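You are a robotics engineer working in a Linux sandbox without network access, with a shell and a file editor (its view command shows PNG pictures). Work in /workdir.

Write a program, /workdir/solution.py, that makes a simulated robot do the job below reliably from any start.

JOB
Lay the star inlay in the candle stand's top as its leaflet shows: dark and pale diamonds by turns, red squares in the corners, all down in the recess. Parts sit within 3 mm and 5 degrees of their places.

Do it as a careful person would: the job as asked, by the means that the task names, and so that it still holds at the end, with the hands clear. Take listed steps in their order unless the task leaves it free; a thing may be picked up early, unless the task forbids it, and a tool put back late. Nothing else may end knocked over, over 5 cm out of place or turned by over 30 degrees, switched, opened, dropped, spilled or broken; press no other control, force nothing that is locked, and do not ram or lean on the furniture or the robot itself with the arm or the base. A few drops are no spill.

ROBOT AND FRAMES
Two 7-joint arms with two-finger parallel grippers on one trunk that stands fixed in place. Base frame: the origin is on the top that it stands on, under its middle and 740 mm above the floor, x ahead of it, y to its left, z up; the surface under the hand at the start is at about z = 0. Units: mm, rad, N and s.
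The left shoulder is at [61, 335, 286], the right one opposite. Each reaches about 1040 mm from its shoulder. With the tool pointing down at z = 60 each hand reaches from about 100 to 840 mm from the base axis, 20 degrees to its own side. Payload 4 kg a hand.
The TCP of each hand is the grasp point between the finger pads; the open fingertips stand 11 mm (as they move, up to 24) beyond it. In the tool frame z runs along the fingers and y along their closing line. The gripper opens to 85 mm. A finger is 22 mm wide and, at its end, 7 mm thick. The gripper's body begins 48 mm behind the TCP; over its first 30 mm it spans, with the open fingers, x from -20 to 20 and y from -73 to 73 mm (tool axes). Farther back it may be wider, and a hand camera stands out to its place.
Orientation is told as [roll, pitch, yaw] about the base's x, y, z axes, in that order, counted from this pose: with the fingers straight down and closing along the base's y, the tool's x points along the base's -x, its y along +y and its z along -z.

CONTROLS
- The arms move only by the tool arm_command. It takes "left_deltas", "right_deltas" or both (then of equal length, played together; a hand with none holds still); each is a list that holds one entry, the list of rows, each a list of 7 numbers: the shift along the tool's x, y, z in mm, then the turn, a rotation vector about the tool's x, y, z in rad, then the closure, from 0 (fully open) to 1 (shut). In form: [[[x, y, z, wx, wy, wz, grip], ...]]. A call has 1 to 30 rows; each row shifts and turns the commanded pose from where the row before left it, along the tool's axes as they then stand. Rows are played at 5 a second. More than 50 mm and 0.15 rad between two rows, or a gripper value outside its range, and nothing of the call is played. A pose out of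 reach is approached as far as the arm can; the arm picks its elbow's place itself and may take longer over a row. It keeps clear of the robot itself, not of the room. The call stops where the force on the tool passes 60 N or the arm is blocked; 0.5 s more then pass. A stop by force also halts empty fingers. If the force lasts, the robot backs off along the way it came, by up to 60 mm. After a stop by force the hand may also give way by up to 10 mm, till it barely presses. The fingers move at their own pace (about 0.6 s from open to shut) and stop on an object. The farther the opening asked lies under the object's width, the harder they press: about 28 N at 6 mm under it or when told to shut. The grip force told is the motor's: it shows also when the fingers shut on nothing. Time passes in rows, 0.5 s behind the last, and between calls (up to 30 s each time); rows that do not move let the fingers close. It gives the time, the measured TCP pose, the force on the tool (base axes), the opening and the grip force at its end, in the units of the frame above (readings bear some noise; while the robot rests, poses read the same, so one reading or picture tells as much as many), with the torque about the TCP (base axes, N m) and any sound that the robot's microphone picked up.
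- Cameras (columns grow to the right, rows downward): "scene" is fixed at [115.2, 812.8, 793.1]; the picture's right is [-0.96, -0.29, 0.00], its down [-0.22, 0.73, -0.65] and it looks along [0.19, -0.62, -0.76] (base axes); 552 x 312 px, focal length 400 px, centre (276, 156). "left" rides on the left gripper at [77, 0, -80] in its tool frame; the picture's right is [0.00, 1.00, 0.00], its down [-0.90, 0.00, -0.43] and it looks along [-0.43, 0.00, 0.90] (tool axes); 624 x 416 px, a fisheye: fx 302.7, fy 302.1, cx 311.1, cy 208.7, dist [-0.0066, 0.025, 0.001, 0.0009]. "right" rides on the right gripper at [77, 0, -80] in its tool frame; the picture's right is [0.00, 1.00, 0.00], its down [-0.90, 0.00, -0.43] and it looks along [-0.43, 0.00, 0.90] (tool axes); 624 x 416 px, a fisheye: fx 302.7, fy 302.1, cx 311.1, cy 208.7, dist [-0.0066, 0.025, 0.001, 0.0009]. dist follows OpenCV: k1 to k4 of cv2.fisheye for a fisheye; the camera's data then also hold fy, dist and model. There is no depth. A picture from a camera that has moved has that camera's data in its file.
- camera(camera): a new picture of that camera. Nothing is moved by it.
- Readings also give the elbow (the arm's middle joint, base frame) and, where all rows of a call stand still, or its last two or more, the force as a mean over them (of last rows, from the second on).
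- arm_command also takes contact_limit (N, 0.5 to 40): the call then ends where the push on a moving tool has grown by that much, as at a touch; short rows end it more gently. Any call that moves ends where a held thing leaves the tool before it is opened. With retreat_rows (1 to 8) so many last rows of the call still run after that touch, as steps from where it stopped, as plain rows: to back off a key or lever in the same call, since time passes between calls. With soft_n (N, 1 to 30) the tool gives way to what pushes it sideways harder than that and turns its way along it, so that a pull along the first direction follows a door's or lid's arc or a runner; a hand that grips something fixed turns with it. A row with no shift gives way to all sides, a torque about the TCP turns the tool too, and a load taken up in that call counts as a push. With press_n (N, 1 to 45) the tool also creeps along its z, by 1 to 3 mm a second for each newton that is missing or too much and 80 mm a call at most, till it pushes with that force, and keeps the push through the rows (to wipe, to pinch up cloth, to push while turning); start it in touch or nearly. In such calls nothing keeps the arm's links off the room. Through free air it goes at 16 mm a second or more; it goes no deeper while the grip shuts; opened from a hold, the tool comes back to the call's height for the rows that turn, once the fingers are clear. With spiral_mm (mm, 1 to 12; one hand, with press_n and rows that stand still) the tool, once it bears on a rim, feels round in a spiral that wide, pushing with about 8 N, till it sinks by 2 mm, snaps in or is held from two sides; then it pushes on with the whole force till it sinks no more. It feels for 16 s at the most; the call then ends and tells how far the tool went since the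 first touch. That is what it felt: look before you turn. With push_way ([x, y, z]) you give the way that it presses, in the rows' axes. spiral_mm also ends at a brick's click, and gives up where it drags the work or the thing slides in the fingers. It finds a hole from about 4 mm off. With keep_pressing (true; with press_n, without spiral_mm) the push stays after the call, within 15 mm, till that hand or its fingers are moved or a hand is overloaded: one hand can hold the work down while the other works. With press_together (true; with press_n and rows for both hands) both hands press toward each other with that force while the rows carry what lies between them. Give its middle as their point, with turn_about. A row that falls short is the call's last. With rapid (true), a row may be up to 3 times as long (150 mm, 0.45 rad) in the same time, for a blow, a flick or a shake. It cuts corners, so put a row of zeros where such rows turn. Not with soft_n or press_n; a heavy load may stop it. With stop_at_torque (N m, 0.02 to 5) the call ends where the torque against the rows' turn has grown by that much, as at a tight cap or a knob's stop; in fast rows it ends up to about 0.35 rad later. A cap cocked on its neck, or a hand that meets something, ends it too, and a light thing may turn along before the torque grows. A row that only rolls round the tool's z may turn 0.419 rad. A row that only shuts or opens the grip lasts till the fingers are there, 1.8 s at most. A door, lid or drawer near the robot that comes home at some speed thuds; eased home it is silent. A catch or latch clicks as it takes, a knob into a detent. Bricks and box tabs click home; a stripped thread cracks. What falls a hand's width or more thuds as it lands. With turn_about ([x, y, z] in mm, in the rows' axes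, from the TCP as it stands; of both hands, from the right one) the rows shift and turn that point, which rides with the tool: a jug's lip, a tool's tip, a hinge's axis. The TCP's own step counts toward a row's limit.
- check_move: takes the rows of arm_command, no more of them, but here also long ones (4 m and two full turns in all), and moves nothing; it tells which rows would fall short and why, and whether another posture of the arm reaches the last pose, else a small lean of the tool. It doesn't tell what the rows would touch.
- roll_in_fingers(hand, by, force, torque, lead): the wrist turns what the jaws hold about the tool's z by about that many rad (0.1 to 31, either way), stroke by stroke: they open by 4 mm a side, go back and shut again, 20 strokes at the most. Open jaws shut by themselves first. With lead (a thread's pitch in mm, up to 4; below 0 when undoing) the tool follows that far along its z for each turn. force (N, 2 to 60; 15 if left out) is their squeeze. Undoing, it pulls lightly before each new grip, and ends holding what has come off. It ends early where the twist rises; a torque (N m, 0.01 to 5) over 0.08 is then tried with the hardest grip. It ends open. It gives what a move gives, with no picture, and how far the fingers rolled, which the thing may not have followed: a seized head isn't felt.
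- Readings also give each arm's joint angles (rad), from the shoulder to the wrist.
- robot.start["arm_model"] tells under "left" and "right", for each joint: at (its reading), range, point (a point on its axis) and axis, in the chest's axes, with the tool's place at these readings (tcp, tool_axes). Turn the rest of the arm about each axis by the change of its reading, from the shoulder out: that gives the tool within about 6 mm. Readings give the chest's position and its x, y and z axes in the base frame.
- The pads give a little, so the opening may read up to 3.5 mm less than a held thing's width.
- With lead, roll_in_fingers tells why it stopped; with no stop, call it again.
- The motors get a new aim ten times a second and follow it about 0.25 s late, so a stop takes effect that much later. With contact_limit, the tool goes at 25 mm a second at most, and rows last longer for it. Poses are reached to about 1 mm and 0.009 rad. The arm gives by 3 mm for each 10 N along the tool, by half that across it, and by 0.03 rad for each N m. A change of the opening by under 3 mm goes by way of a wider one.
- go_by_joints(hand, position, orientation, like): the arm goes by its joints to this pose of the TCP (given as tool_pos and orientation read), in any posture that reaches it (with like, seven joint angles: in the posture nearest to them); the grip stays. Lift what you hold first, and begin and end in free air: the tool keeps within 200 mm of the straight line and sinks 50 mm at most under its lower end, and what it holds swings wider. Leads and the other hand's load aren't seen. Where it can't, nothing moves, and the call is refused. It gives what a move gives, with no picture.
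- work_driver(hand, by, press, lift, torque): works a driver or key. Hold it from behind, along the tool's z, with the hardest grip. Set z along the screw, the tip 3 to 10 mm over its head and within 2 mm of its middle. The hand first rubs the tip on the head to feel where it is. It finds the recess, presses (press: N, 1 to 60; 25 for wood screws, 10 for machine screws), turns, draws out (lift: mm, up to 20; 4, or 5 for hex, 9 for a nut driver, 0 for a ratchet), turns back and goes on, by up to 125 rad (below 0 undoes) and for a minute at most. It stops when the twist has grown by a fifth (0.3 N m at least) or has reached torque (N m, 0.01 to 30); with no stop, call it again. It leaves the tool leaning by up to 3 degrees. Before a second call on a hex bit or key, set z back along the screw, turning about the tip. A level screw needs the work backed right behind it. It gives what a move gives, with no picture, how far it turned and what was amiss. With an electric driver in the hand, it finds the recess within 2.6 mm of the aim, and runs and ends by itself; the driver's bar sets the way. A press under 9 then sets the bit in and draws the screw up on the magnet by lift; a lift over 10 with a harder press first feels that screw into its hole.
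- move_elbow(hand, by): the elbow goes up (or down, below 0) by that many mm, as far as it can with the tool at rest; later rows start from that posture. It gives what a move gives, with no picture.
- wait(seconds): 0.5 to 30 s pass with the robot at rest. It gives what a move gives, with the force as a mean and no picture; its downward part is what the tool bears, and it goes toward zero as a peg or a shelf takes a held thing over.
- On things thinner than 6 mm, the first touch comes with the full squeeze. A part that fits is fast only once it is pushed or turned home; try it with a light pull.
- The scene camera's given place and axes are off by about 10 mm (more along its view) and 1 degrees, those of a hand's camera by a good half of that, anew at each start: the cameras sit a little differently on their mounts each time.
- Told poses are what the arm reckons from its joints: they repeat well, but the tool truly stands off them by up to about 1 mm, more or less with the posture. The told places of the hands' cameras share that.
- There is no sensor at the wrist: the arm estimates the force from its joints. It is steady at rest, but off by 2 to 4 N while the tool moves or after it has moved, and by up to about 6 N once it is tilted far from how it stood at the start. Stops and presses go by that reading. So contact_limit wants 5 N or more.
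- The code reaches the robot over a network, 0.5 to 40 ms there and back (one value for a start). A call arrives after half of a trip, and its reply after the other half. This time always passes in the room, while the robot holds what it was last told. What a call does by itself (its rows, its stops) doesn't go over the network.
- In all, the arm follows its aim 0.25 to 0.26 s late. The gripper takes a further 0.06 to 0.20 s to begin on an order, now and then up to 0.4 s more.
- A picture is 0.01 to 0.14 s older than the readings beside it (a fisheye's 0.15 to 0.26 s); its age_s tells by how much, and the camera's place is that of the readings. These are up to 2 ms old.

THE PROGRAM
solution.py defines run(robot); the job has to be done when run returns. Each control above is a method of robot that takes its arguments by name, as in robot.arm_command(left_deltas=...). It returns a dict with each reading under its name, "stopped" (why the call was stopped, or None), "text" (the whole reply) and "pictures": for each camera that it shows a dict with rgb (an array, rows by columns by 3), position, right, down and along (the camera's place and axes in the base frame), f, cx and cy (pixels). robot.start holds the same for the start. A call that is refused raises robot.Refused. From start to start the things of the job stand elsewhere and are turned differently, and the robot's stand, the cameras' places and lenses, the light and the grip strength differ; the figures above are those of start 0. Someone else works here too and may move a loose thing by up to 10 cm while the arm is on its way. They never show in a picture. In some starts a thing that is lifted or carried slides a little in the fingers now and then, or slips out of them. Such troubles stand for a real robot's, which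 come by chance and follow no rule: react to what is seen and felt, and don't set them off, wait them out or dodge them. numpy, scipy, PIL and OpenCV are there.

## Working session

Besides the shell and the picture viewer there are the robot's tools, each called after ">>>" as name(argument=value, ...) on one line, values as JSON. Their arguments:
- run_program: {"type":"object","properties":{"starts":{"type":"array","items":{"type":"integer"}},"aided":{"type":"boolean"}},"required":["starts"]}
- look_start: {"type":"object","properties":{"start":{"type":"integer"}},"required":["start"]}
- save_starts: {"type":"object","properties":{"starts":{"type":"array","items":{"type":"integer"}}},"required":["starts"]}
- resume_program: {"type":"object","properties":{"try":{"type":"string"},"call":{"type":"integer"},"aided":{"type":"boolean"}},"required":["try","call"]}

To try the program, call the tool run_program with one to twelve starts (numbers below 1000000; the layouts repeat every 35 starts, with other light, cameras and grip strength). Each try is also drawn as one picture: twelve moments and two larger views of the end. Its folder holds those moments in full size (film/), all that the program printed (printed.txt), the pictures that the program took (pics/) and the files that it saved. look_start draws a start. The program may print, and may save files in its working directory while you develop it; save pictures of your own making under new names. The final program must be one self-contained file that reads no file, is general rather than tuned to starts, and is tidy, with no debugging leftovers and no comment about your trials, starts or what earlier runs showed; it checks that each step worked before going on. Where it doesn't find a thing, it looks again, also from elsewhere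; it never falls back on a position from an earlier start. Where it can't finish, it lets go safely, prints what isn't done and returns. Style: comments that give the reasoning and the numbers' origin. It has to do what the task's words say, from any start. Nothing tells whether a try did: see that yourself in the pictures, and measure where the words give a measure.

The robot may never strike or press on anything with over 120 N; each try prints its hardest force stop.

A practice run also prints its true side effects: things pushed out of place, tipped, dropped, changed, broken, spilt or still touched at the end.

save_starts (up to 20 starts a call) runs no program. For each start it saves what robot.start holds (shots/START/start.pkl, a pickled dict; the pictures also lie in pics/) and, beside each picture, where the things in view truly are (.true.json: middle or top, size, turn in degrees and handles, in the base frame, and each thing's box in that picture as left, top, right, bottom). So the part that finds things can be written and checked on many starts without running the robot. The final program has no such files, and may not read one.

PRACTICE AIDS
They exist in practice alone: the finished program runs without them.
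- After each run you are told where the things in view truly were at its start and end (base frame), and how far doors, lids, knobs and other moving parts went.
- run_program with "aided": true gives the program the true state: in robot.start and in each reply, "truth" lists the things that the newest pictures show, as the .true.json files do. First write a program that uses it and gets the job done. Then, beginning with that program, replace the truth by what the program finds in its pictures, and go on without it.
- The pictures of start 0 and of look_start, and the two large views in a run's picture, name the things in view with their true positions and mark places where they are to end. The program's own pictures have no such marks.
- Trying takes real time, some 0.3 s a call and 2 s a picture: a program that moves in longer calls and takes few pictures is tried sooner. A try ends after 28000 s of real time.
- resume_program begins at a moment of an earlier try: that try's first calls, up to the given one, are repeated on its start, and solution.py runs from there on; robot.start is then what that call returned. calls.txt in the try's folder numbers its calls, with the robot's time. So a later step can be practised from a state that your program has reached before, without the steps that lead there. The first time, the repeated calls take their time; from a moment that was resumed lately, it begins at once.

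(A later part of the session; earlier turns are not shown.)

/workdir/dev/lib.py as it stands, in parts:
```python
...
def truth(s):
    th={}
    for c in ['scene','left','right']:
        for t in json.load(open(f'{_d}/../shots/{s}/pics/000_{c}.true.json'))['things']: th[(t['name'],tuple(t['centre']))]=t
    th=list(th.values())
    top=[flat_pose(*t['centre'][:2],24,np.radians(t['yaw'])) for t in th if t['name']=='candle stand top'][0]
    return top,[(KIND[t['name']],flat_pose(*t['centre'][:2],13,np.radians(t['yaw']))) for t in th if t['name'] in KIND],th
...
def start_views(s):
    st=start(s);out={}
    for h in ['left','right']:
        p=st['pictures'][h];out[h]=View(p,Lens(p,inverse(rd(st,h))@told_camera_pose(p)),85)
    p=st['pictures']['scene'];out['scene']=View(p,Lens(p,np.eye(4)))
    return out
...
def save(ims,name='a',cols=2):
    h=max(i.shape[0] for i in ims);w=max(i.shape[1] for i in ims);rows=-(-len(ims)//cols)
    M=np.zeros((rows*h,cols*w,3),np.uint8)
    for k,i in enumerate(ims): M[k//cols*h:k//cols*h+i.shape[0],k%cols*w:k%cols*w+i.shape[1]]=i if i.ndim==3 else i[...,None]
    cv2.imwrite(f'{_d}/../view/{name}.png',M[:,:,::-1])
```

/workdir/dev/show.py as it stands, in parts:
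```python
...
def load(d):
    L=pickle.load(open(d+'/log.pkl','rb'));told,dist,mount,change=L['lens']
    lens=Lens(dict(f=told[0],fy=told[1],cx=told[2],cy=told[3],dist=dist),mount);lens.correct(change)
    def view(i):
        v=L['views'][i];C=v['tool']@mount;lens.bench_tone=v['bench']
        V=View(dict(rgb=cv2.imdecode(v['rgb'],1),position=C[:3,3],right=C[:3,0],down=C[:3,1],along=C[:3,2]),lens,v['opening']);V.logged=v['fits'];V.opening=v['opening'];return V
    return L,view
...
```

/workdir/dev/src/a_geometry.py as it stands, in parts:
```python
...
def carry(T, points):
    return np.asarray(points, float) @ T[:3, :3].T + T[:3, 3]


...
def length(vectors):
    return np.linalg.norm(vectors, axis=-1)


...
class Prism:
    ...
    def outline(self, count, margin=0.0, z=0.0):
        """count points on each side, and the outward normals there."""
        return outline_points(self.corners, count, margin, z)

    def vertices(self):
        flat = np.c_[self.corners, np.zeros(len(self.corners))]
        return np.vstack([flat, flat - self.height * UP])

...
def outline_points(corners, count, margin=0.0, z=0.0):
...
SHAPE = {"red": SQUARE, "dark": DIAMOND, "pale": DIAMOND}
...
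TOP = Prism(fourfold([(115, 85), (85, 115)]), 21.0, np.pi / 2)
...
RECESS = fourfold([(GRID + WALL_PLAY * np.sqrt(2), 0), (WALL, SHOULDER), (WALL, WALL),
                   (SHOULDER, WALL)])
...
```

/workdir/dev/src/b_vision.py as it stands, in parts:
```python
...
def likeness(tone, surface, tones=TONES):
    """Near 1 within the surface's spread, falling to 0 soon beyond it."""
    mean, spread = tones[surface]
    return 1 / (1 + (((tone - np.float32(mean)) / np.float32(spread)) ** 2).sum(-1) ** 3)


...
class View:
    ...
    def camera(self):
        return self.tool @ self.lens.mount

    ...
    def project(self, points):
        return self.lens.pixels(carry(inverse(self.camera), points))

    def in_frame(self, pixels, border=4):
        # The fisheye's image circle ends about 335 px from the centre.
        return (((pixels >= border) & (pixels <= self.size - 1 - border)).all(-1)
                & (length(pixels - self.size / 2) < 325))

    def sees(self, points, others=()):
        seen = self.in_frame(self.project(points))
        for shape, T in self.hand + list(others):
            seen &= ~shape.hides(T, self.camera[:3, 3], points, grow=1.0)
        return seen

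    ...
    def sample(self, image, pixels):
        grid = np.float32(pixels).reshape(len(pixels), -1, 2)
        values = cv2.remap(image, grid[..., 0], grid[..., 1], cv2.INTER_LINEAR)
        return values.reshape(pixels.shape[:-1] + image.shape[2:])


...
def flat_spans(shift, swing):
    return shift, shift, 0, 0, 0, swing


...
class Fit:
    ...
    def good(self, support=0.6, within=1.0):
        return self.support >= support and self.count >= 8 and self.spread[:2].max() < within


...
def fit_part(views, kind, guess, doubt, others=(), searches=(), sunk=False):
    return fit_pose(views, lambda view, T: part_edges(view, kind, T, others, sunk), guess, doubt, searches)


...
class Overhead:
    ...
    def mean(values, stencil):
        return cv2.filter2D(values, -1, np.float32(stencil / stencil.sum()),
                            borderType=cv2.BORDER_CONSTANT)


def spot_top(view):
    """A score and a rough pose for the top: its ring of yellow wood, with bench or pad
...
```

View /workdir/view/a.png

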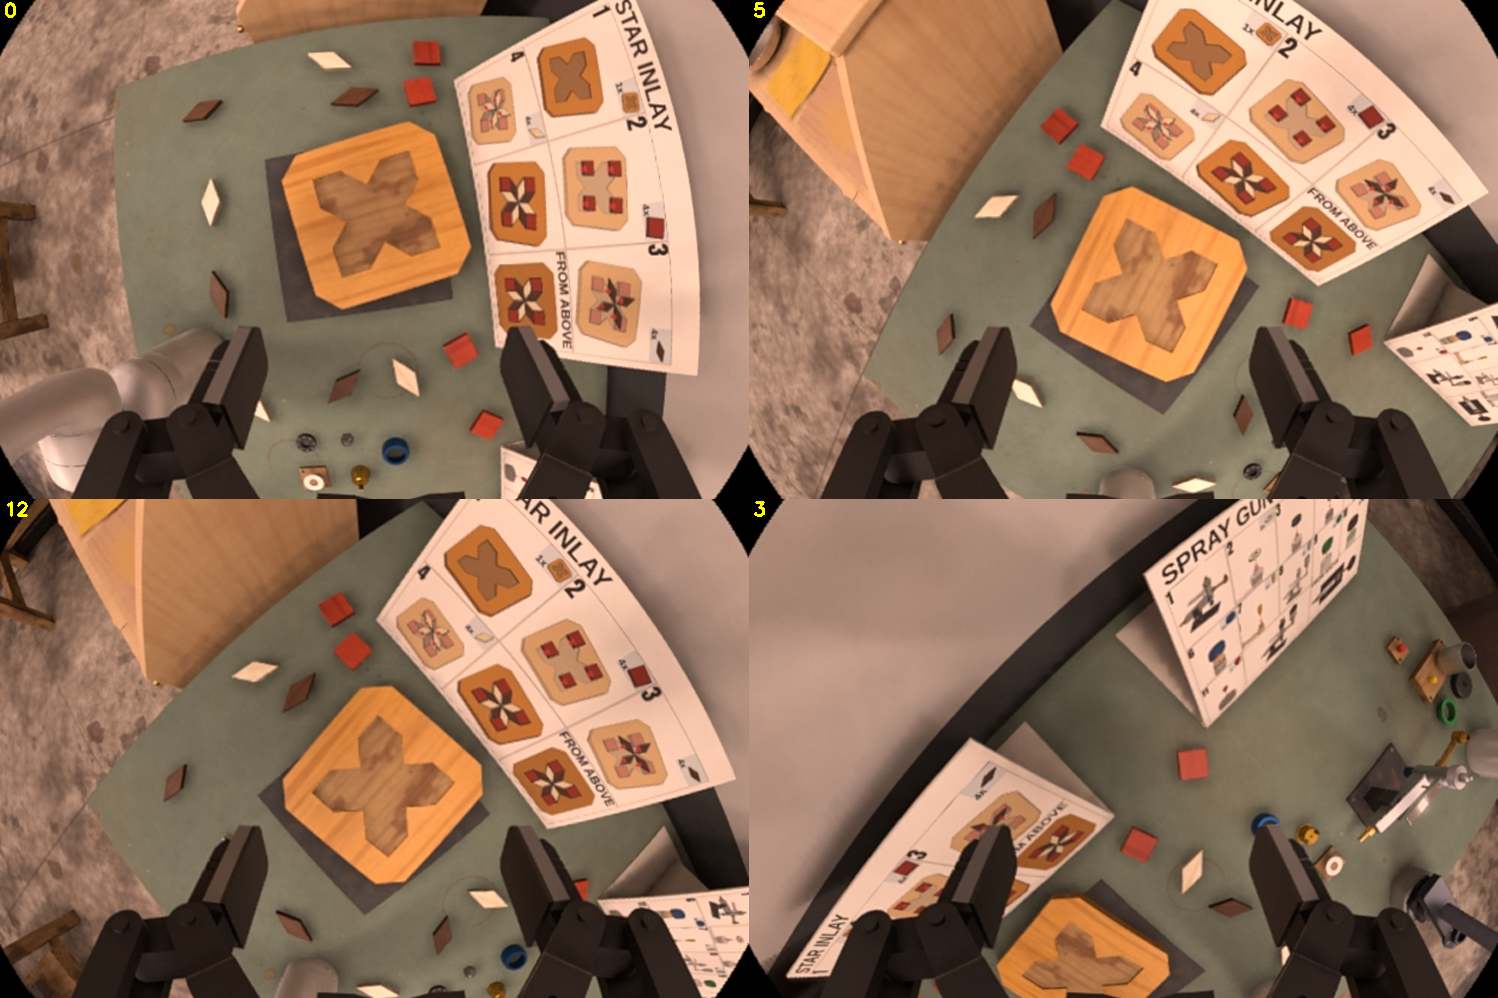

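```bash
cd /workdir && head -c 1500 runs/011_start4/calls.txt; echo; wc -l runs/011_start4/calls.txt; ls runs/011_start4; cat > dev/t11.py <<'E'
from show import *
L,view=load('runs/011_start4')
for i in (0,5,12,3):
    v=view(i);t=v.tone+v.bench_tone
    print(i,v.bench_tone,spot_top(v)[0])
v=view(0);t=v.tone+v.bench_tone
for n,(x,y) in dict(bench=(200,130),bench2=(150,250),rim=(270,145),rim2=(340,230),floor=(310,185),pad=(235,230),pale=(175,168),dark=(295,80),red=(350,76),paper=(470,20),ground=(50,100)).items(): print(n,t[y,x],v.rgb[y,x])
E
PYTHONPATH=dev:$PYTHONPATH python3 dev/t11.py; awk '{print}' runs/011_start4/calls.txt | sed -n '1,200p' | cut -c1-100 | awk 'NR>1{t=$0} {print}' | grep -v camera | sed -n '1,200p' | head -130 | paste - - - | cut -c1-200
```

```text
1 2.8 s arm_command
2 3.7 s arm_command
3 5.6 s go_by_joints
4 7.4 s go_by_joints
5 9.1 s go_by_joints
6 11.0 s go_by_joints
7 13.8 s go_by_joints
8 15.5 s go_by_joints
9 17.1 s go_by_joints
10 18.0 s arm_command
11 18.0 s camera
12 20.8 s go_by_joints
13 23.2 s go_by_joints
14 24.1 s arm_command
15 24.1 s camera
16 26.0 s go_by_joints
17 27.5 s go_by_joints
18 29.1 s go_by_joints
19 30.0 s arm_command
20 30.0 s camera
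21 32.1 s go_by_joints
22 33.8 s go_by_joints
23 35.6 s go_by_joints
24 36.5 s arm_command
25 36.5 s camera
26 38.6 s go_by_joints
27 40.4 s go_by_joints
28 42.8 s go_by_joints
29 44.4 s go_by_joints
30 46.0 s arm_command
31 46.0 s camera
32 48.3 s go_by_joints
33 50.5 s go_by_joints
34 51.4 s arm_command
35 51.4 s camera
36 54.0 s go_by_joints
37 55.7 s go_by_joints
38 57.4 s go_by_joints
39 59.1 s go_by_joints
40 60.8 s go_by_joints
41 62.3 s go_by_joints
42 64.1 s go_by_joints
43 65.0 s arm_command
44 65.0 s camera
45 67.6 s go_by_joints
46 69.1 s go_by_joints
47 70.5 s go_by_joints
48 71.5 s arm_command
49 71.5 s camera
50 74.8 s go_by_joints
51 76.8 s go_by_joints
52 79.0 s go_by_joints
53 79.9 s arm_command
54 79.9 s camera
55 84.3 s go_by_joints
56 88.3 s go_by_joints
57 92.2 s go_by_joints
58 93.1 s arm_command
59 93.1 s camera
60 95.5 s go_by_joints
61 97.2 s go_by_joints
62 101.8 s go_by_joints
63 106.2 s go_by_joints
64 110.8 s go_by_joints
65 115.3 s go_by_joints
66 116.2 s arm_command
67 116.2 s camera
68 119.3 s go_by_joints
69 121.6 s go_by_joint
181 runs/011_start4/calls.txt
calls.txt
film
film.png
log.pkl
pics
printed.txt
solution.py
0 [ 4.7  -0.11 -0.1 ] 0.0027100989
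5 [ 4.7  -0.11 -0.1 ] 0.0046567298
12 [ 4.7  -0.11 -0.1 ] 0.0032287922
3 [ 4.7  -0.11 -0.1 ] 0.0006931126
bench [ 4.87  0.07 -0.2 ] [136. 126. 103.]
bench2 [ 4.77  0.09 -0.2 ] [123. 113.  92.]
rim [ 4.86  0.49 -0.7 ] [214. 130.  63.]
rim2 [ 4.94  0.5  -0.71] [225. 136.  65.]
floor [ 4.76  0.41 -0.47] [172. 112.  69.]
pad [ 4.15  0.19 -0.12] [70. 57. 51.]
pale [ 5.45  0.11 -0.19] [255. 229. 189.]
dark [ 4.2   0.52 -0.39] [109.  64.  43.]
red [ 4.12  1.12 -0.46] [184.  57.  35.]
paper [ 5.32  0.21 -0.15] [245. 195. 166.]
ground [ 4.8   0.27 -0.17] [157. 120. 100.]
1 2.8 s arm_command	2 3.7 s arm_command	3 5.6 s go_by_joints
4 7.4 s go_by_joints	5 9.1 s go_by_joints	6 11.0 s go_by_joints
7 13.8 s go_by_joints	8 15.5 s go_by_joints	9 17.1 s go_by_joints
10 18.0 s arm_command	12 20.8 s go_by_joints	13 23.2 s go_by_joints
14 24.1 s arm_command	16 26.0 s go_by_joints	17 27.5 s go_by_joints
18 29.1 s go_by_joints	19 30.0 s arm_command	21 32.1 s go_by_joints
22 33.8 s go_by_joints	23 35.6 s go_by_joints	24 36.5 s arm_command
26 38.6 s go_by_joints	27 40.4 s go_by_joints	28 42.8 s go_by_joints
29 44.4 s go_by_joints	30 46.0 s arm_command	32 48.3 s go_by_joints
33 50.5 s go_by_joints	34 51.4 s arm_command	36 54.0 s go_by_joints
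37 55.7 s go_by_joints	38 57.4 s go_by_joints	39 59.1 s go_by_joints
40 60.8 s go_by_joints	41 62.3 s go_by_joints	42 64.1 s go_by_joints
43 65.0 s arm_command	45 67.6 s go_by_joints	46 69.1 s go_by_joints
47 70.5 s go_by_joints	48 71.5 s arm_command	50 74.8 s go_by_joints
51 76.8 s go_by_joints	52 79.0 s go_by_joints	53 79.9 s arm_command
55 84.3 s go_by_joints	56 88.3 s go_by_joints	57 92.2 s go_by_joints
58 93.1 s arm_command	60 95.5 s go_by_joints	61 97.2 s go_by_joints
62 101.8 s go_by_joints	63 106.2 s go_by_joints	64 110.8 s go_by_joints
65 115.3 s go_by_joints	66 116.2 s arm_command	68 119.3 s go_by_joints
69 121.6 s go_by_joints	70 124.0 s go_by_joints	71 124.9 s arm_command
73 127.5 s go_by_joints	74 129.2 s go_by_joints	75 130.1 s arm_command
77 132.6 s go_by_joints	78 134.5 s go_by_joints	79 136.8 s go_by_joints
80 138.6 s go_by_joints	81 139.5 s arm_command	83 141.6 s go_by_joints
84 143.1 s go_by_joints	85 144.0 s arm_command	87 147.6 s go_by_joints
88 149.4 s go_by_joints	89 151.2 s go_by_joints	90 153.0 s go_by_joints
91 155.5 s go_by_joints	92 158.0 s go_by_joints	93 159.7 s arm_command
95 162.0 s go_by_joints	96 164.6 s go_by_joints	97 166.4 s go_by_joints
98 168.9 s go_by_joints	99 169.8 s arm_command	101 173.7 s go_by_joints
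102 177.6 s go_by_joints	103 178.5 s arm_command	105 181.4 s go_by_joints
106 183.7 s go_by_joints	107 186.0 s go_by_joints	108 188.4 s go_by_joints
109 189.3 s arm_command	111 193.9 s go_by_joints	112 197.9 s go_by_joints
113 201.9 s go_by_joints	114 202.8 s arm_command	116 205.5 s go_by_joints
117 206.9 s go_by_joints	118 209.9 s go_by_joints	119 213.0 s go_by_joints
120 216.0 s go_by_joints	121 216.9 s arm_command	123 220.3 s go_by_joints
124 221.8 s go_by_joints	125 222.7 s arm_command	127 225.3 s go_by_joints
128 227.2 s go_by_joints	129 229.1 s go_by_joints	130 231.6 s go_by_joints
131 233.6 s go_by_joints	132 234.4 s arm_command	134 237.5 s go_by_joints
135 239.2 s go_by_joints	136 241.2 s go_by_joints	137 242.7 s go_by_joints
138 246.1 s go_by_joints	139 250.2 s go_by_joints	140 251.1 s arm_command
142 253.5 s go_by_joints	143 255.4 s go_by_joints	144 256.3 s arm_command
146 260.2 s go_by_joints	147 262.3 s go_by_joints	148 264.2 s go_by_joints
149 265.1 s arm_command	151 267.6 s go_by_joints	152 269.4 s go_by_joints
153 270.3 s arm_command	155 272.7 s go_by_joints	156 274.5 s go_by_joints
157 276.2 s go_by_joints		
```

View /workdir/runs/011_start4/film.png

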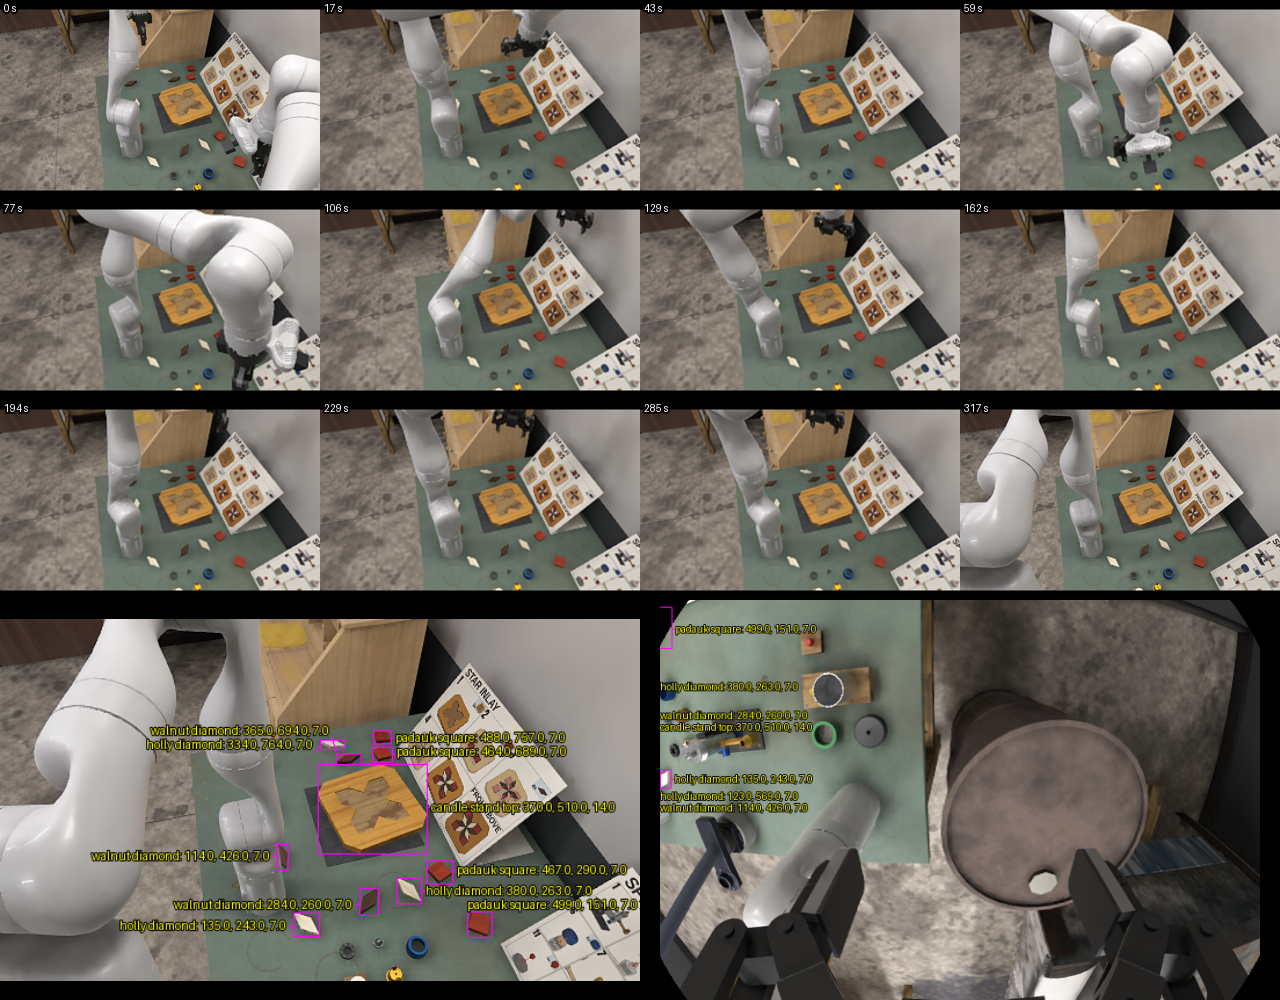

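```bash
cd /workdir && python3 dev/show.py runs/011_start2 15 16 24 25 28 29 44 45 52 -s 3 -c 215,170,415,340 -n 3
```

```text
(no output)
```

View /workdir/view/a.png

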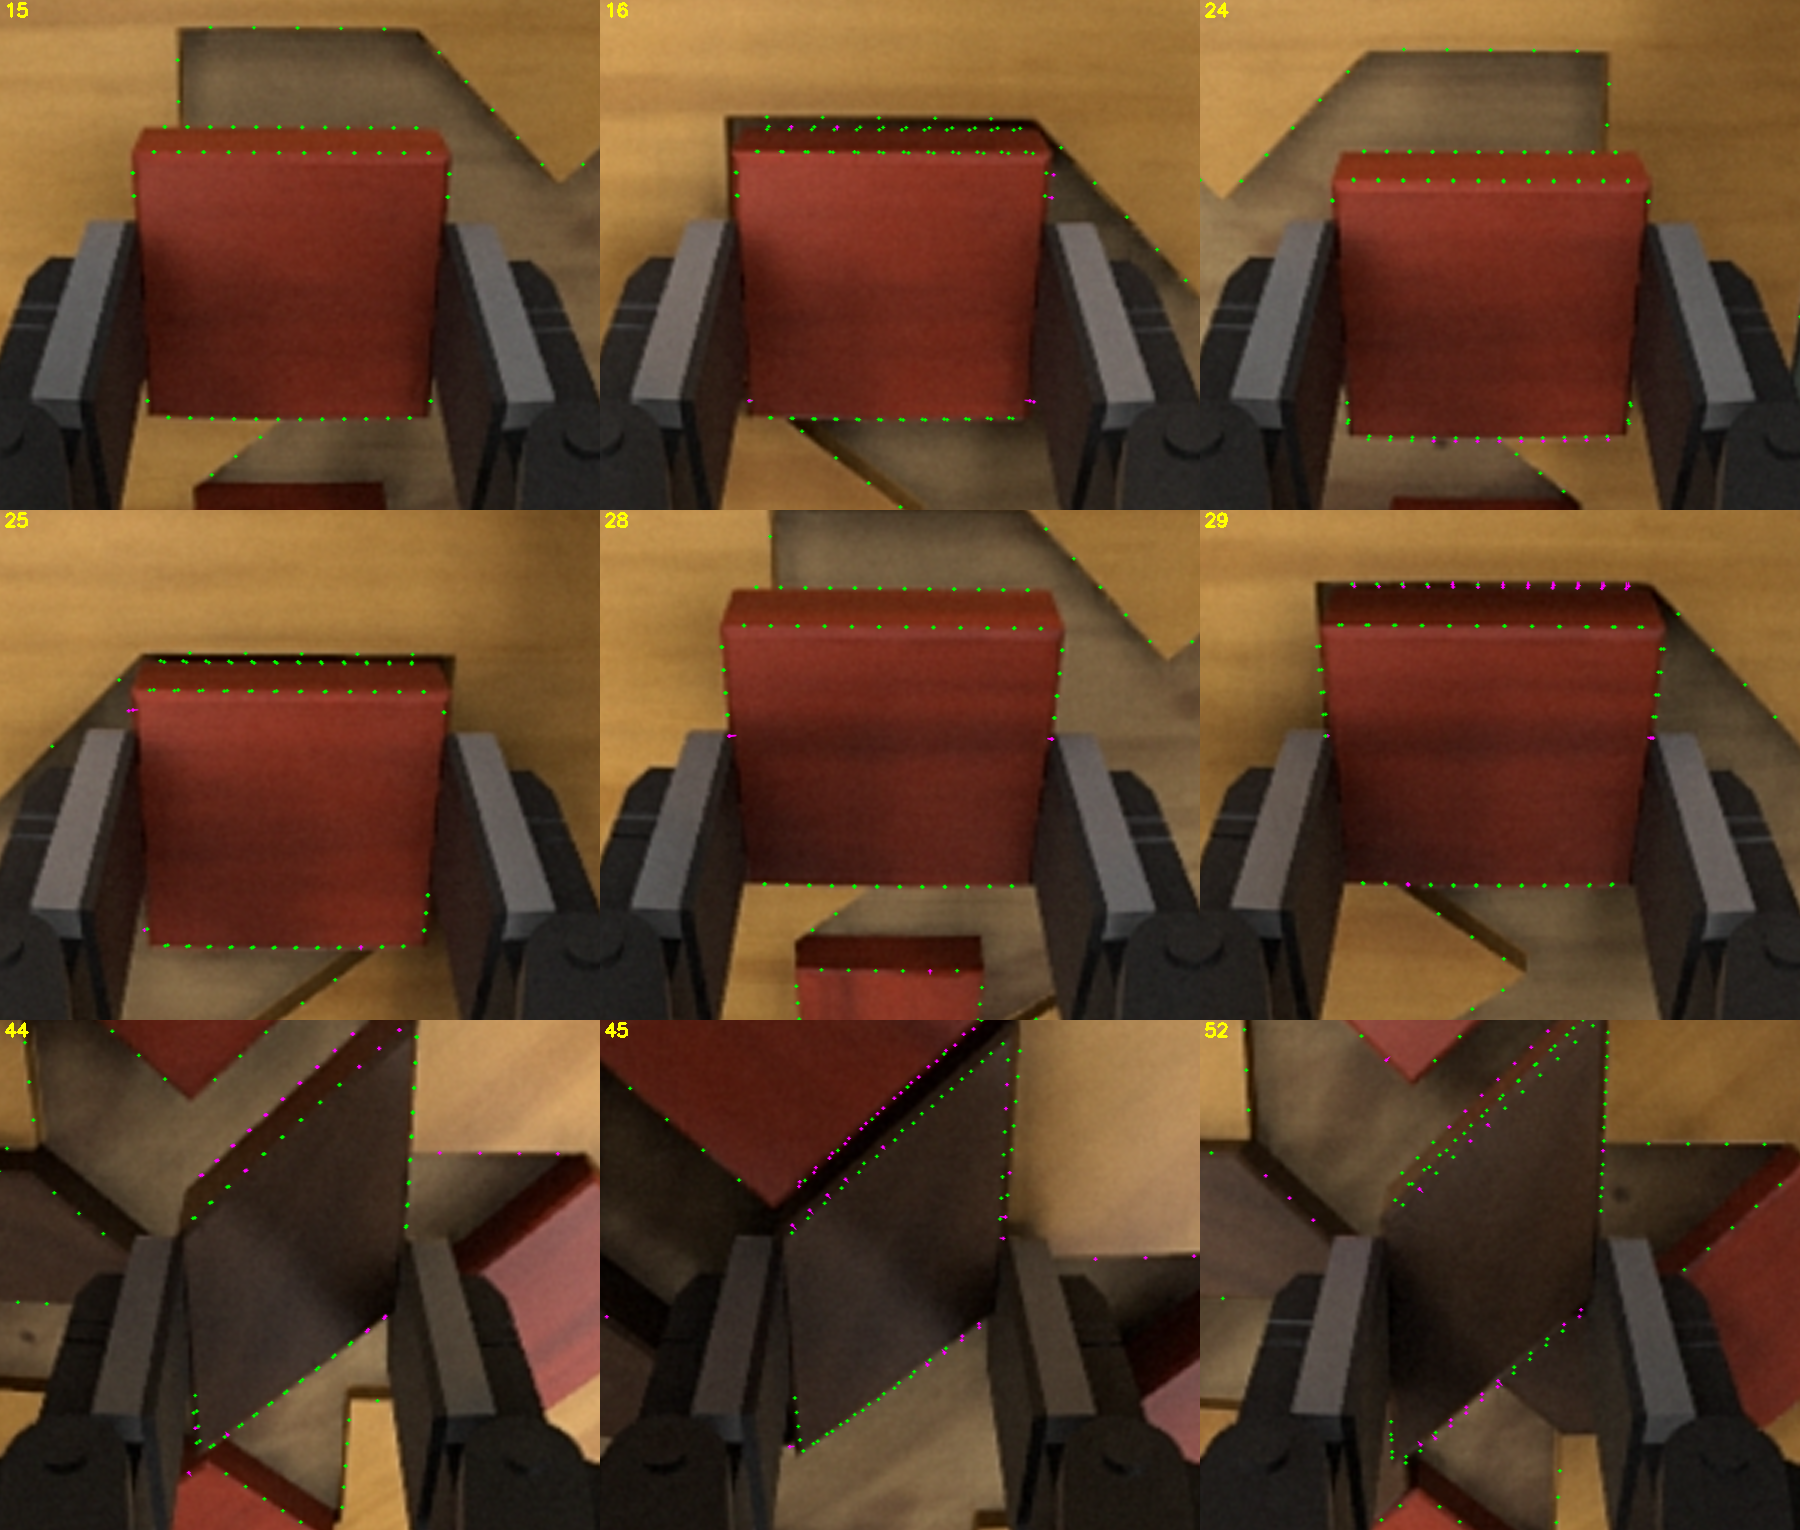

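```bash
cd /workdir && python3 dev/show.py runs/011_start2 18 54 55 56 -s 1.55 -n 2 -p; python3 -c "
import json;d=json.load(open('shots/2/pics/000_scene.true.json'));print(d.keys());print(d['things'][:3]);print([t['name'] for t in d['things']])"
```

```text
dict_keys(['time_s', 'things'])
[{'name': 'candle stand top', 'centre': [340.0, 195.0, 14.0], 'size': [230.0, 230.0, 21.0], 'yaw': -90.0, 'tilt': 0, 'foot_top_z': [3.0, 24.0], 'box': [223, 147, 318, 226]}, {'name': 'walnut diamond', 'centre': [233.0, 450.0, 7.0], 'size': [76.0, 32.0, 13.0], 'yaw': 6.0, 'tilt': 0, 'foot_top_z': [0.0, 13.0], 'box': [186, 147, 205, 161]}, {'name': 'holly diamond', 'centre': [164.0, 379.0, 7.0], 'size': [76.0, 32.0, 13.0], 'yaw': 34.0, 'tilt': 0, 'foot_top_z': [0.0, 13.0], 'box': [183, 167, 194, 187]}]
['candle stand top', 'walnut diamond', 'holly diamond', 'walnut diamond', 'holly diamond', 'walnut diamond', 'holly diamond', 'walnut diamond', 'holly diamond', 'padauk square', 'padauk square', 'padauk square', 'padauk square', 'inlay leaflet', 'retaining ring', 'fluid nozzle']
```

View /workdir/view/a.png

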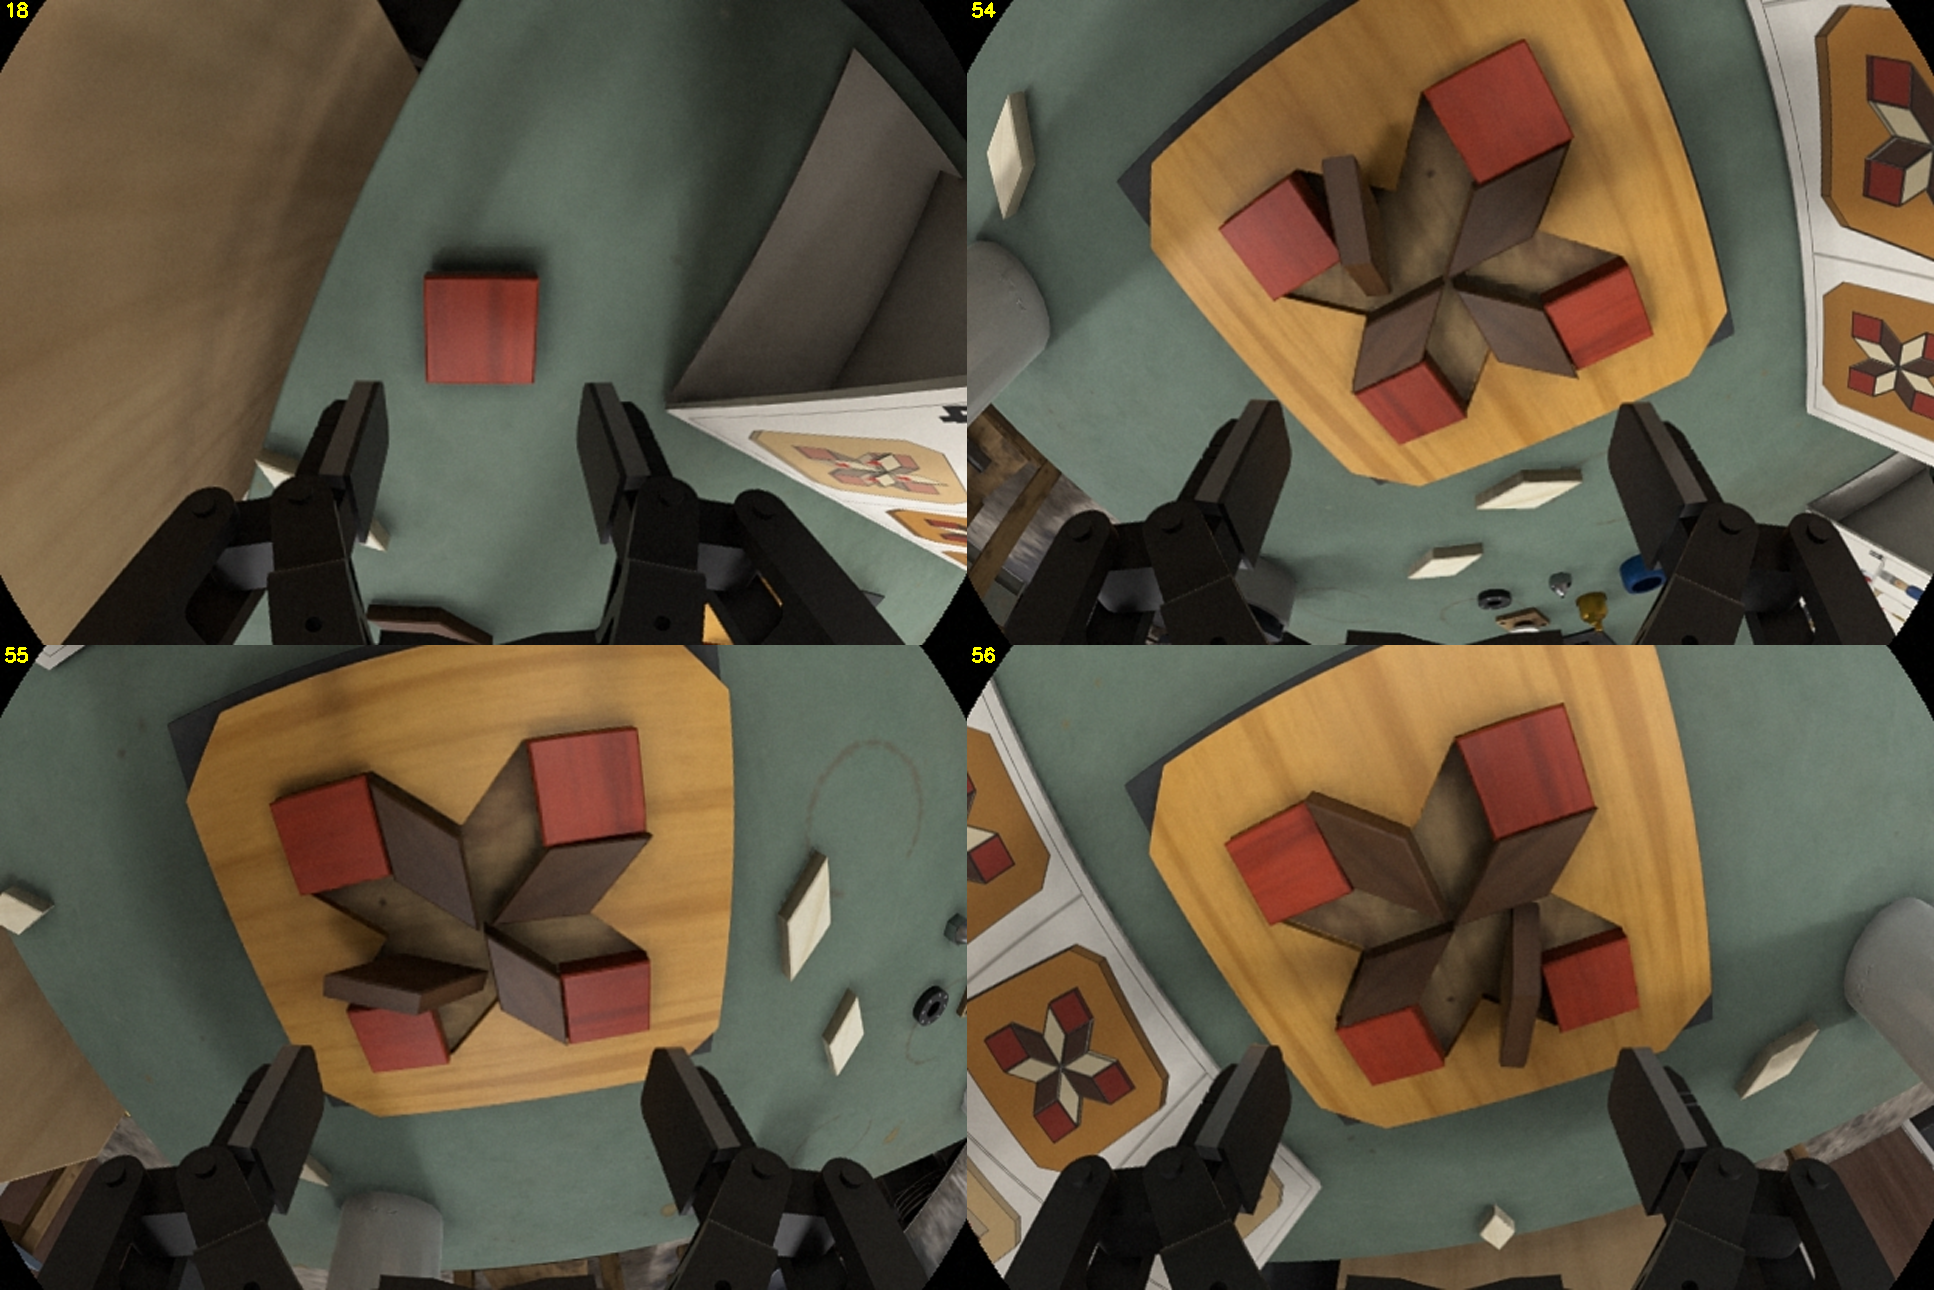

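```bash
cd /workdir && cat dev/plot.py | head -30; cat > dev/t12.py <<'E'
from show import *
# bench tone over all start pictures, from the truth
rows=[];data={}
def add(k,t): data.setdefault(k,[]).append(np.atleast_2d(t))
for s in range(40):
    top,parts,th=truth(s);V=start_views(s)
    for c,v in V.items():
        raw=v.tone+v.bench_tone
        P=np.array([top[:3,3]*(1,1,0)+r*np.array([np.cos(a),np.sin(a),0]) for r in (200,230,260) for a in np.radians(np.arange(70,291,6))])
        P=P[(P[:,0]>60)&(P[:,1]<top[1,3]+250)];ok=v.sees(P)
        if ok.sum()<12: continue
        t=v.sample(raw,v.project(P[ok]));b=np.median(t,0);good=(np.abs(t-b)[:,1:].max(1)<.06)
        if good.mean()<.6: continue
        b=np.median(t[good],0);rows.append((s,c,*b,*v.bench_tone))
        if c=='scene': continue
        add('bench',t[good]-b)
        for k,T in parts:
            if length(T[:3,3]-v.camera[:3,3])<480 and v.sees(carry(T,SHAPE[k].vertices())).all():
                f=fit_part([v],k,T,(8,8,1,.004,.004,.1),(),[flat_spans(12,.05)])
                if f.good(.6,4): add(k,v.sample(raw,v.project(f.T[:3,3][None]))-b)
B=np.array([r[2:] for r in rows])
print(len(B),'bench pct',np.percentile(B[:,:3],[0,2,10,50,90,98,100],axis=0).T, 'sum',np.percentile(B[:,1]+B[:,2],[0,2,10,50,90,98,100]))
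for r in rows:
    if np.abs(np.array(r[3:5])-r[6:8]).max()>.03: print(r[:2],np.round(r[2:],2))
for d in ['runs/011_start2','runs/010_start2']:
    L,view=load(d)
    for i in range(len(L['views'])):
        v=view(i)
        for k,p,n,T,sup in v.logged:
            if sup<.75 or len(p)<16: continue
            if k=='rim':
                P=carry(T,TOP.outline(5,.1)[0]*.9);add('rim',v.sample(v.tone,v.project(P))[v.sees(P)])
                if '010' in d or i<8:
                    P=carry(T,outline_points(RECESS,2,.2,-5)[0]*[.6,.6,1]);add('floor',v.sample(v.tone,v.project(P))[v.sees(P)])
            else:
                P=carry(T,SHAPE[k].outline(1,.5)[0]*.6);add(k+'2',v.sample(v.tone,v.project(P))[v.sees(P)])
pickle.dump({k:np.vstack(t) for k,t in data.items()},open('/tmp/tones.pkl','wb'))
E
PYTHONPATH=dev:$PYTHONPATH python3 dev/t12.py
```

```text
import numpy as np,cv2
def plot(series,out,w=1700,h=220):
    ims=[]
    for name,ys in series:
        im=np.full((h,w,3),255,np.uint8)
        lo=min(np.nanmin(y) for y in ys);hi=max(np.nanmax(y) for y in ys)+1e-9
        for y,c in zip(ys,[(0,0,0),(0,0,255),(255,0,0),(0,150,0)]):
            for i,v in enumerate(y):
                if np.isfinite(v): cv2.circle(im,(int(10+i*(w-20)/len(y)),int(h-10-(v-lo)/(hi-lo)*(h-20))),2,c,-1)
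        cv2.putText(im,f'{name} {lo:.3f}..{hi:.3f}',(5,15),0,0.5,(0,100,0),1);cv2.line(im,(0,h-1),(w,h-1),(0,0,0))
        ims.append(im)
    cv2.imwrite(out,np.vstack(ims))
106 bench pct [[ 4.41  4.53  4.58  4.72  4.86  4.92  5.16]
 [-0.2  -0.17 -0.15 -0.12 -0.09 -0.06  0.08]
 [-0.21 -0.14 -0.12 -0.1  -0.07 -0.05 -0.05]] sum [-0.27 -0.26 -0.24 -0.22 -0.2  -0.17 -0.13]
(4, 'left') [ 4.73  0.08 -0.21  4.7  -0.11 -0.1 ]
```

```bash
cd /workdir && cat > dev/t13.py <<'E'
from lib import *
D=pickle.load(open('/tmp/tones.pkl','rb'))
col=dict(bench=(0,160,0),red=(255,0,0),red2=(255,120,160),dark=(0,0,0),dark2=(120,60,200),pale=(0,120,255),pale2=(0,220,220),rim=(230,170,0),floor=(150,150,150))
ims=[]
rng=[(-1.8,1.2),(-.3,1.7),(-1.1,.4)]
for a,b in ((1,2),(1,0),(2,0)):
    im=np.full((640,640,3),255,np.uint8);f=lambda t,k:int((t-rng[k][0])/(rng[k][1]-rng[k][0])*640)
    for g in np.arange(-2,2,.2):
        cv2.line(im,(f(g,a),0),(f(g,a),640),(225,225,225));cv2.line(im,(0,640-f(g,b)),(640,640-f(g,b)),(225,225,225))
        cv2.putText(im,'%.1f'%g,(f(g,a),634),0,.35,(0,0,0));cv2.putText(im,'%.1f'%g,(0,640-f(g,b)),0,.35,(0,0,0))
    for k in ('rim','floor','bench','red2','red','dark2','dark','pale2','pale'):
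        for t in D[k][::max(1,len(D[k])//1200)]: cv2.circle(im,(f(t[a],a),640-f(t[b],b)),1,col[k],-1)
    ims.append(im)
save(ims,'a',3);print({k:len(v) for k,v in D.items()})
E
PYTHONPATH=dev:$PYTHONPATH python3 dev/t13.py
```

```text
{'bench': 3204, 'pale': 97, 'dark': 81, 'red': 118, 'rim': 2732, 'floor': 1651, 'red2': 841, 'dark2': 326, 'pale2': 248}
```

View /workdir/view/a.png

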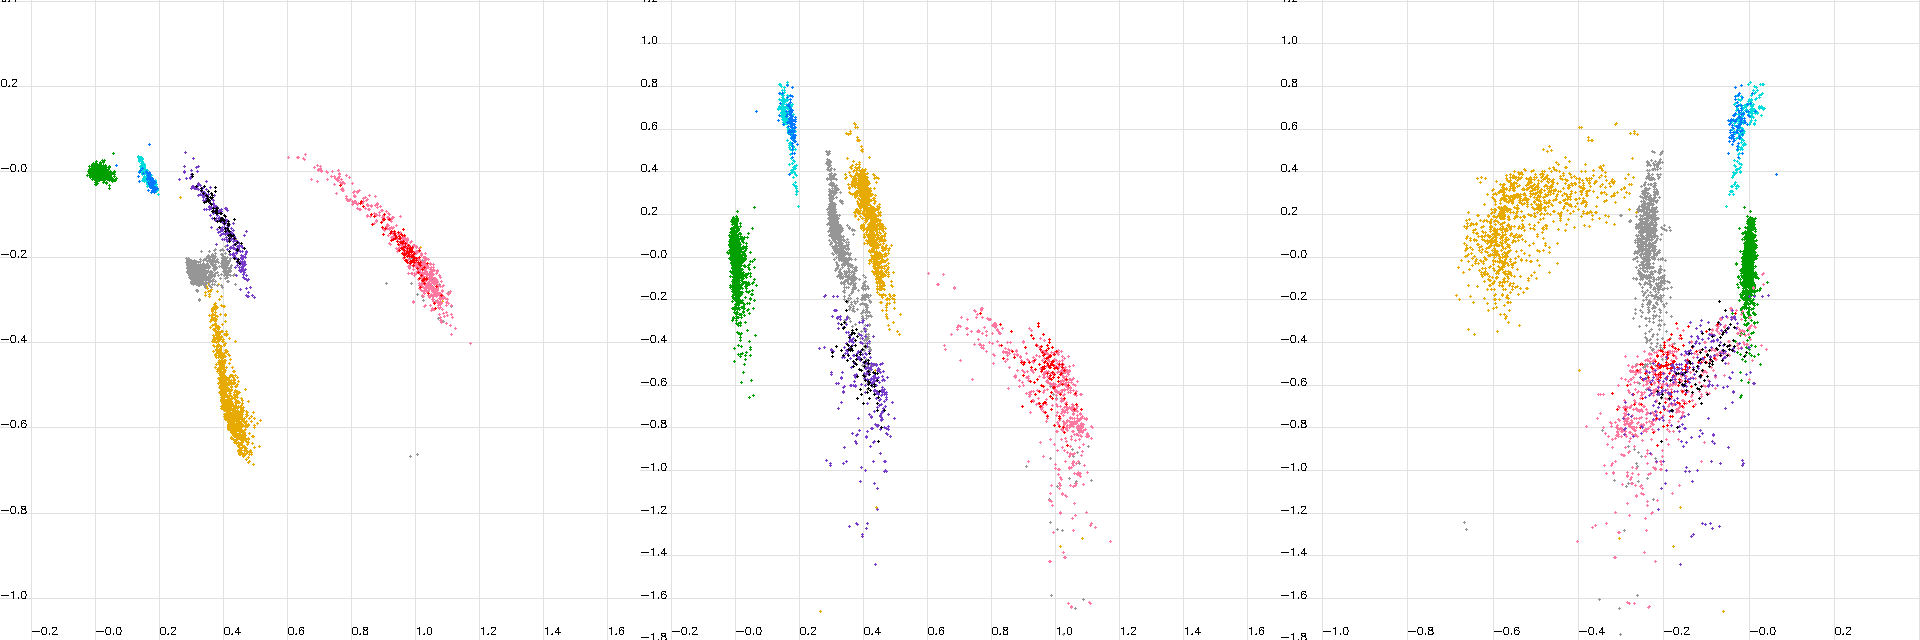

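```bash
cd /workdir && cat > dev/t12.py <<'E'
from lib import *
for s in range(35):
    top,parts,th=truth(s);V=start_views(s);far=[]
    for c,v in V.items():
        xy=np.moveaxis(np.mgrid[300:1000:5,-500:900:5],0,-1);P=np.dstack([xy,np.zeros(xy.shape[:2])]);px=v.project(P)
        m=np.uint8((likeness(v.sample(v.tone,px),'bench')>.5)&v.in_frame(px));m=cv2.morphologyEx(m,cv2.MORPH_OPEN,np.ones((5,5)))
        far.append(int(xy[m>0][:,0].max()) if m.any() else 0)
    lf=[t['centre'][:2] for t in th if 'leaflet' in t['name']]
    print(s,top[:2,3],'part max dx %.0f'%(max(T[0,3] for k,T in parts)-top[0,3]),'bench far',far,'dx',max(far)-top[0,3],lf)
E
PYTHONPATH=dev:$PYTHONPATH python3 dev/t12.py
```

```text
0 [340. 195.] part max dx 207 bench far [730, 725, 705] dx 390.0 [[616.0, 141.0]]
1 [256. 205.] part max dx 285 bench far [725, 730, 645] dx 474.0 [[621.0, 208.0]]
2 [340. 195.] part max dx 181 bench far [725, 715, 685] dx 385.0 [[616.0, 170.0]]
3 [213. 144.] part max dx 274 bench far [680, 615, 680] dx 467.0 [[559.0, 120.0]]
4 [370. 510.] part max dx 129 bench far [0, 735, 650] dx 365.0 []
5 [333. 493.] part max dx 163 bench far [725, 730, 725] dx 397.0 []
6 [374. 186.] part max dx 210 bench far [730, 760, 760] dx 386.0 [[617.0, 179.0]]
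7 [224. 501.] part max dx 263 bench far [725, 730, 660] dx 506.0 [[619.0, 495.0]]
8 [286. 514.] part max dx 252 bench far [745, 720, 735] dx 459.0 []
9 [226. 564.] part max dx 196 bench far [675, 650, 645] dx 449.0 [[569.0, -60.0]]
10 [243. 209.] part max dx 271 bench far [735, 745, 720] dx 502.0 [[609.0, 169.0]]
11 [319. 131.] part max dx 208 bench far [740, 715, 715] dx 421.0 [[599.0, 95.0]]
12 [340. 495.] part max dx 206 bench far [750, 725, 635] dx 410.0 []
13 [340. 495.] part max dx 180 bench far [725, 730, 740] dx 400.0 [[619.0, 495.0]]
14 [290. 145.] part max dx 157 bench far [680, 675, 650] dx 390.0 [[569.0, 145.0]]
15 [340. 495.] part max dx 181 bench far [735, 730, 690] dx 395.0 []
16 [263. 144.] part max dx 182 bench far [685, 690, 675] dx 427.0 [[554.0, 115.0]]
17 [290. 545.] part max dx 131 bench far [670, 675, 730] dx 440.0 [[569.0, -60.0]]
18 [340. 195.] part max dx 174 bench far [720, 725, 765] dx 425.0 [[626.0, 206.0]]
19 [340. 195.] part max dx 120 bench far [725, 745, 680] dx 405.0 [[619.0, 202.0]]
20 [290. 145.] part max dx 275 bench far [685, 685, 690] dx 400.0 [[556.0, 145.0]]
21 [239. 496.] part max dx 251 bench far [730, 730, 745] dx 506.0 [[619.0, -110.0]]
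22 [343. 201.] part max dx 225 bench far [730, 725, 835] dx 492.0 [[619.0, 195.0]]
23 [340. 195.] part max dx 274 bench far [730, 730, 700] dx 390.0 [[610.0, 209.0]]
24 [340. 195.] part max dx 174 bench far [740, 740, 670] dx 400.0 [[619.0, 195.0]]
25 [290. 545.] part max dx 230 bench far [645, 685, 705] dx 415.0 [[569.0, -60.0]]
26 [340. 195.] part max dx 185 bench far [735, 745, 735] dx 405.0 []
27 [295. 136.] part max dx 217 bench far [685, 680, 645] dx 390.0 [[570.0, 146.0]]
28 [340. 195.] part max dx 133 bench far [740, 750, 740] dx 410.0 [[619.0, 207.0]]
29 [350. 192.] part max dx 187 bench far [720, 740, 775] dx 425.0 []
30 [284. 443.] part max dx 125 bench far [680, 690, 710] dx 426.0 [[551.0, 449.0]]
31 [293. 538.] part max dx 192 bench far [685, 675, 635] dx 392.0 [[569.0, -60.0]]
32 [290. 545.] part max dx 114 bench far [690, 680, 675] dx 400.0 [[569.0, -60.0]]
33 [290. 445.] part max dx 189 bench far [675, 685, 675] dx 395.0 []
34 [289. 554.] part max dx 197 bench far [660, 670, 640] dx 381.0 [[569.0, -60.0]]
```

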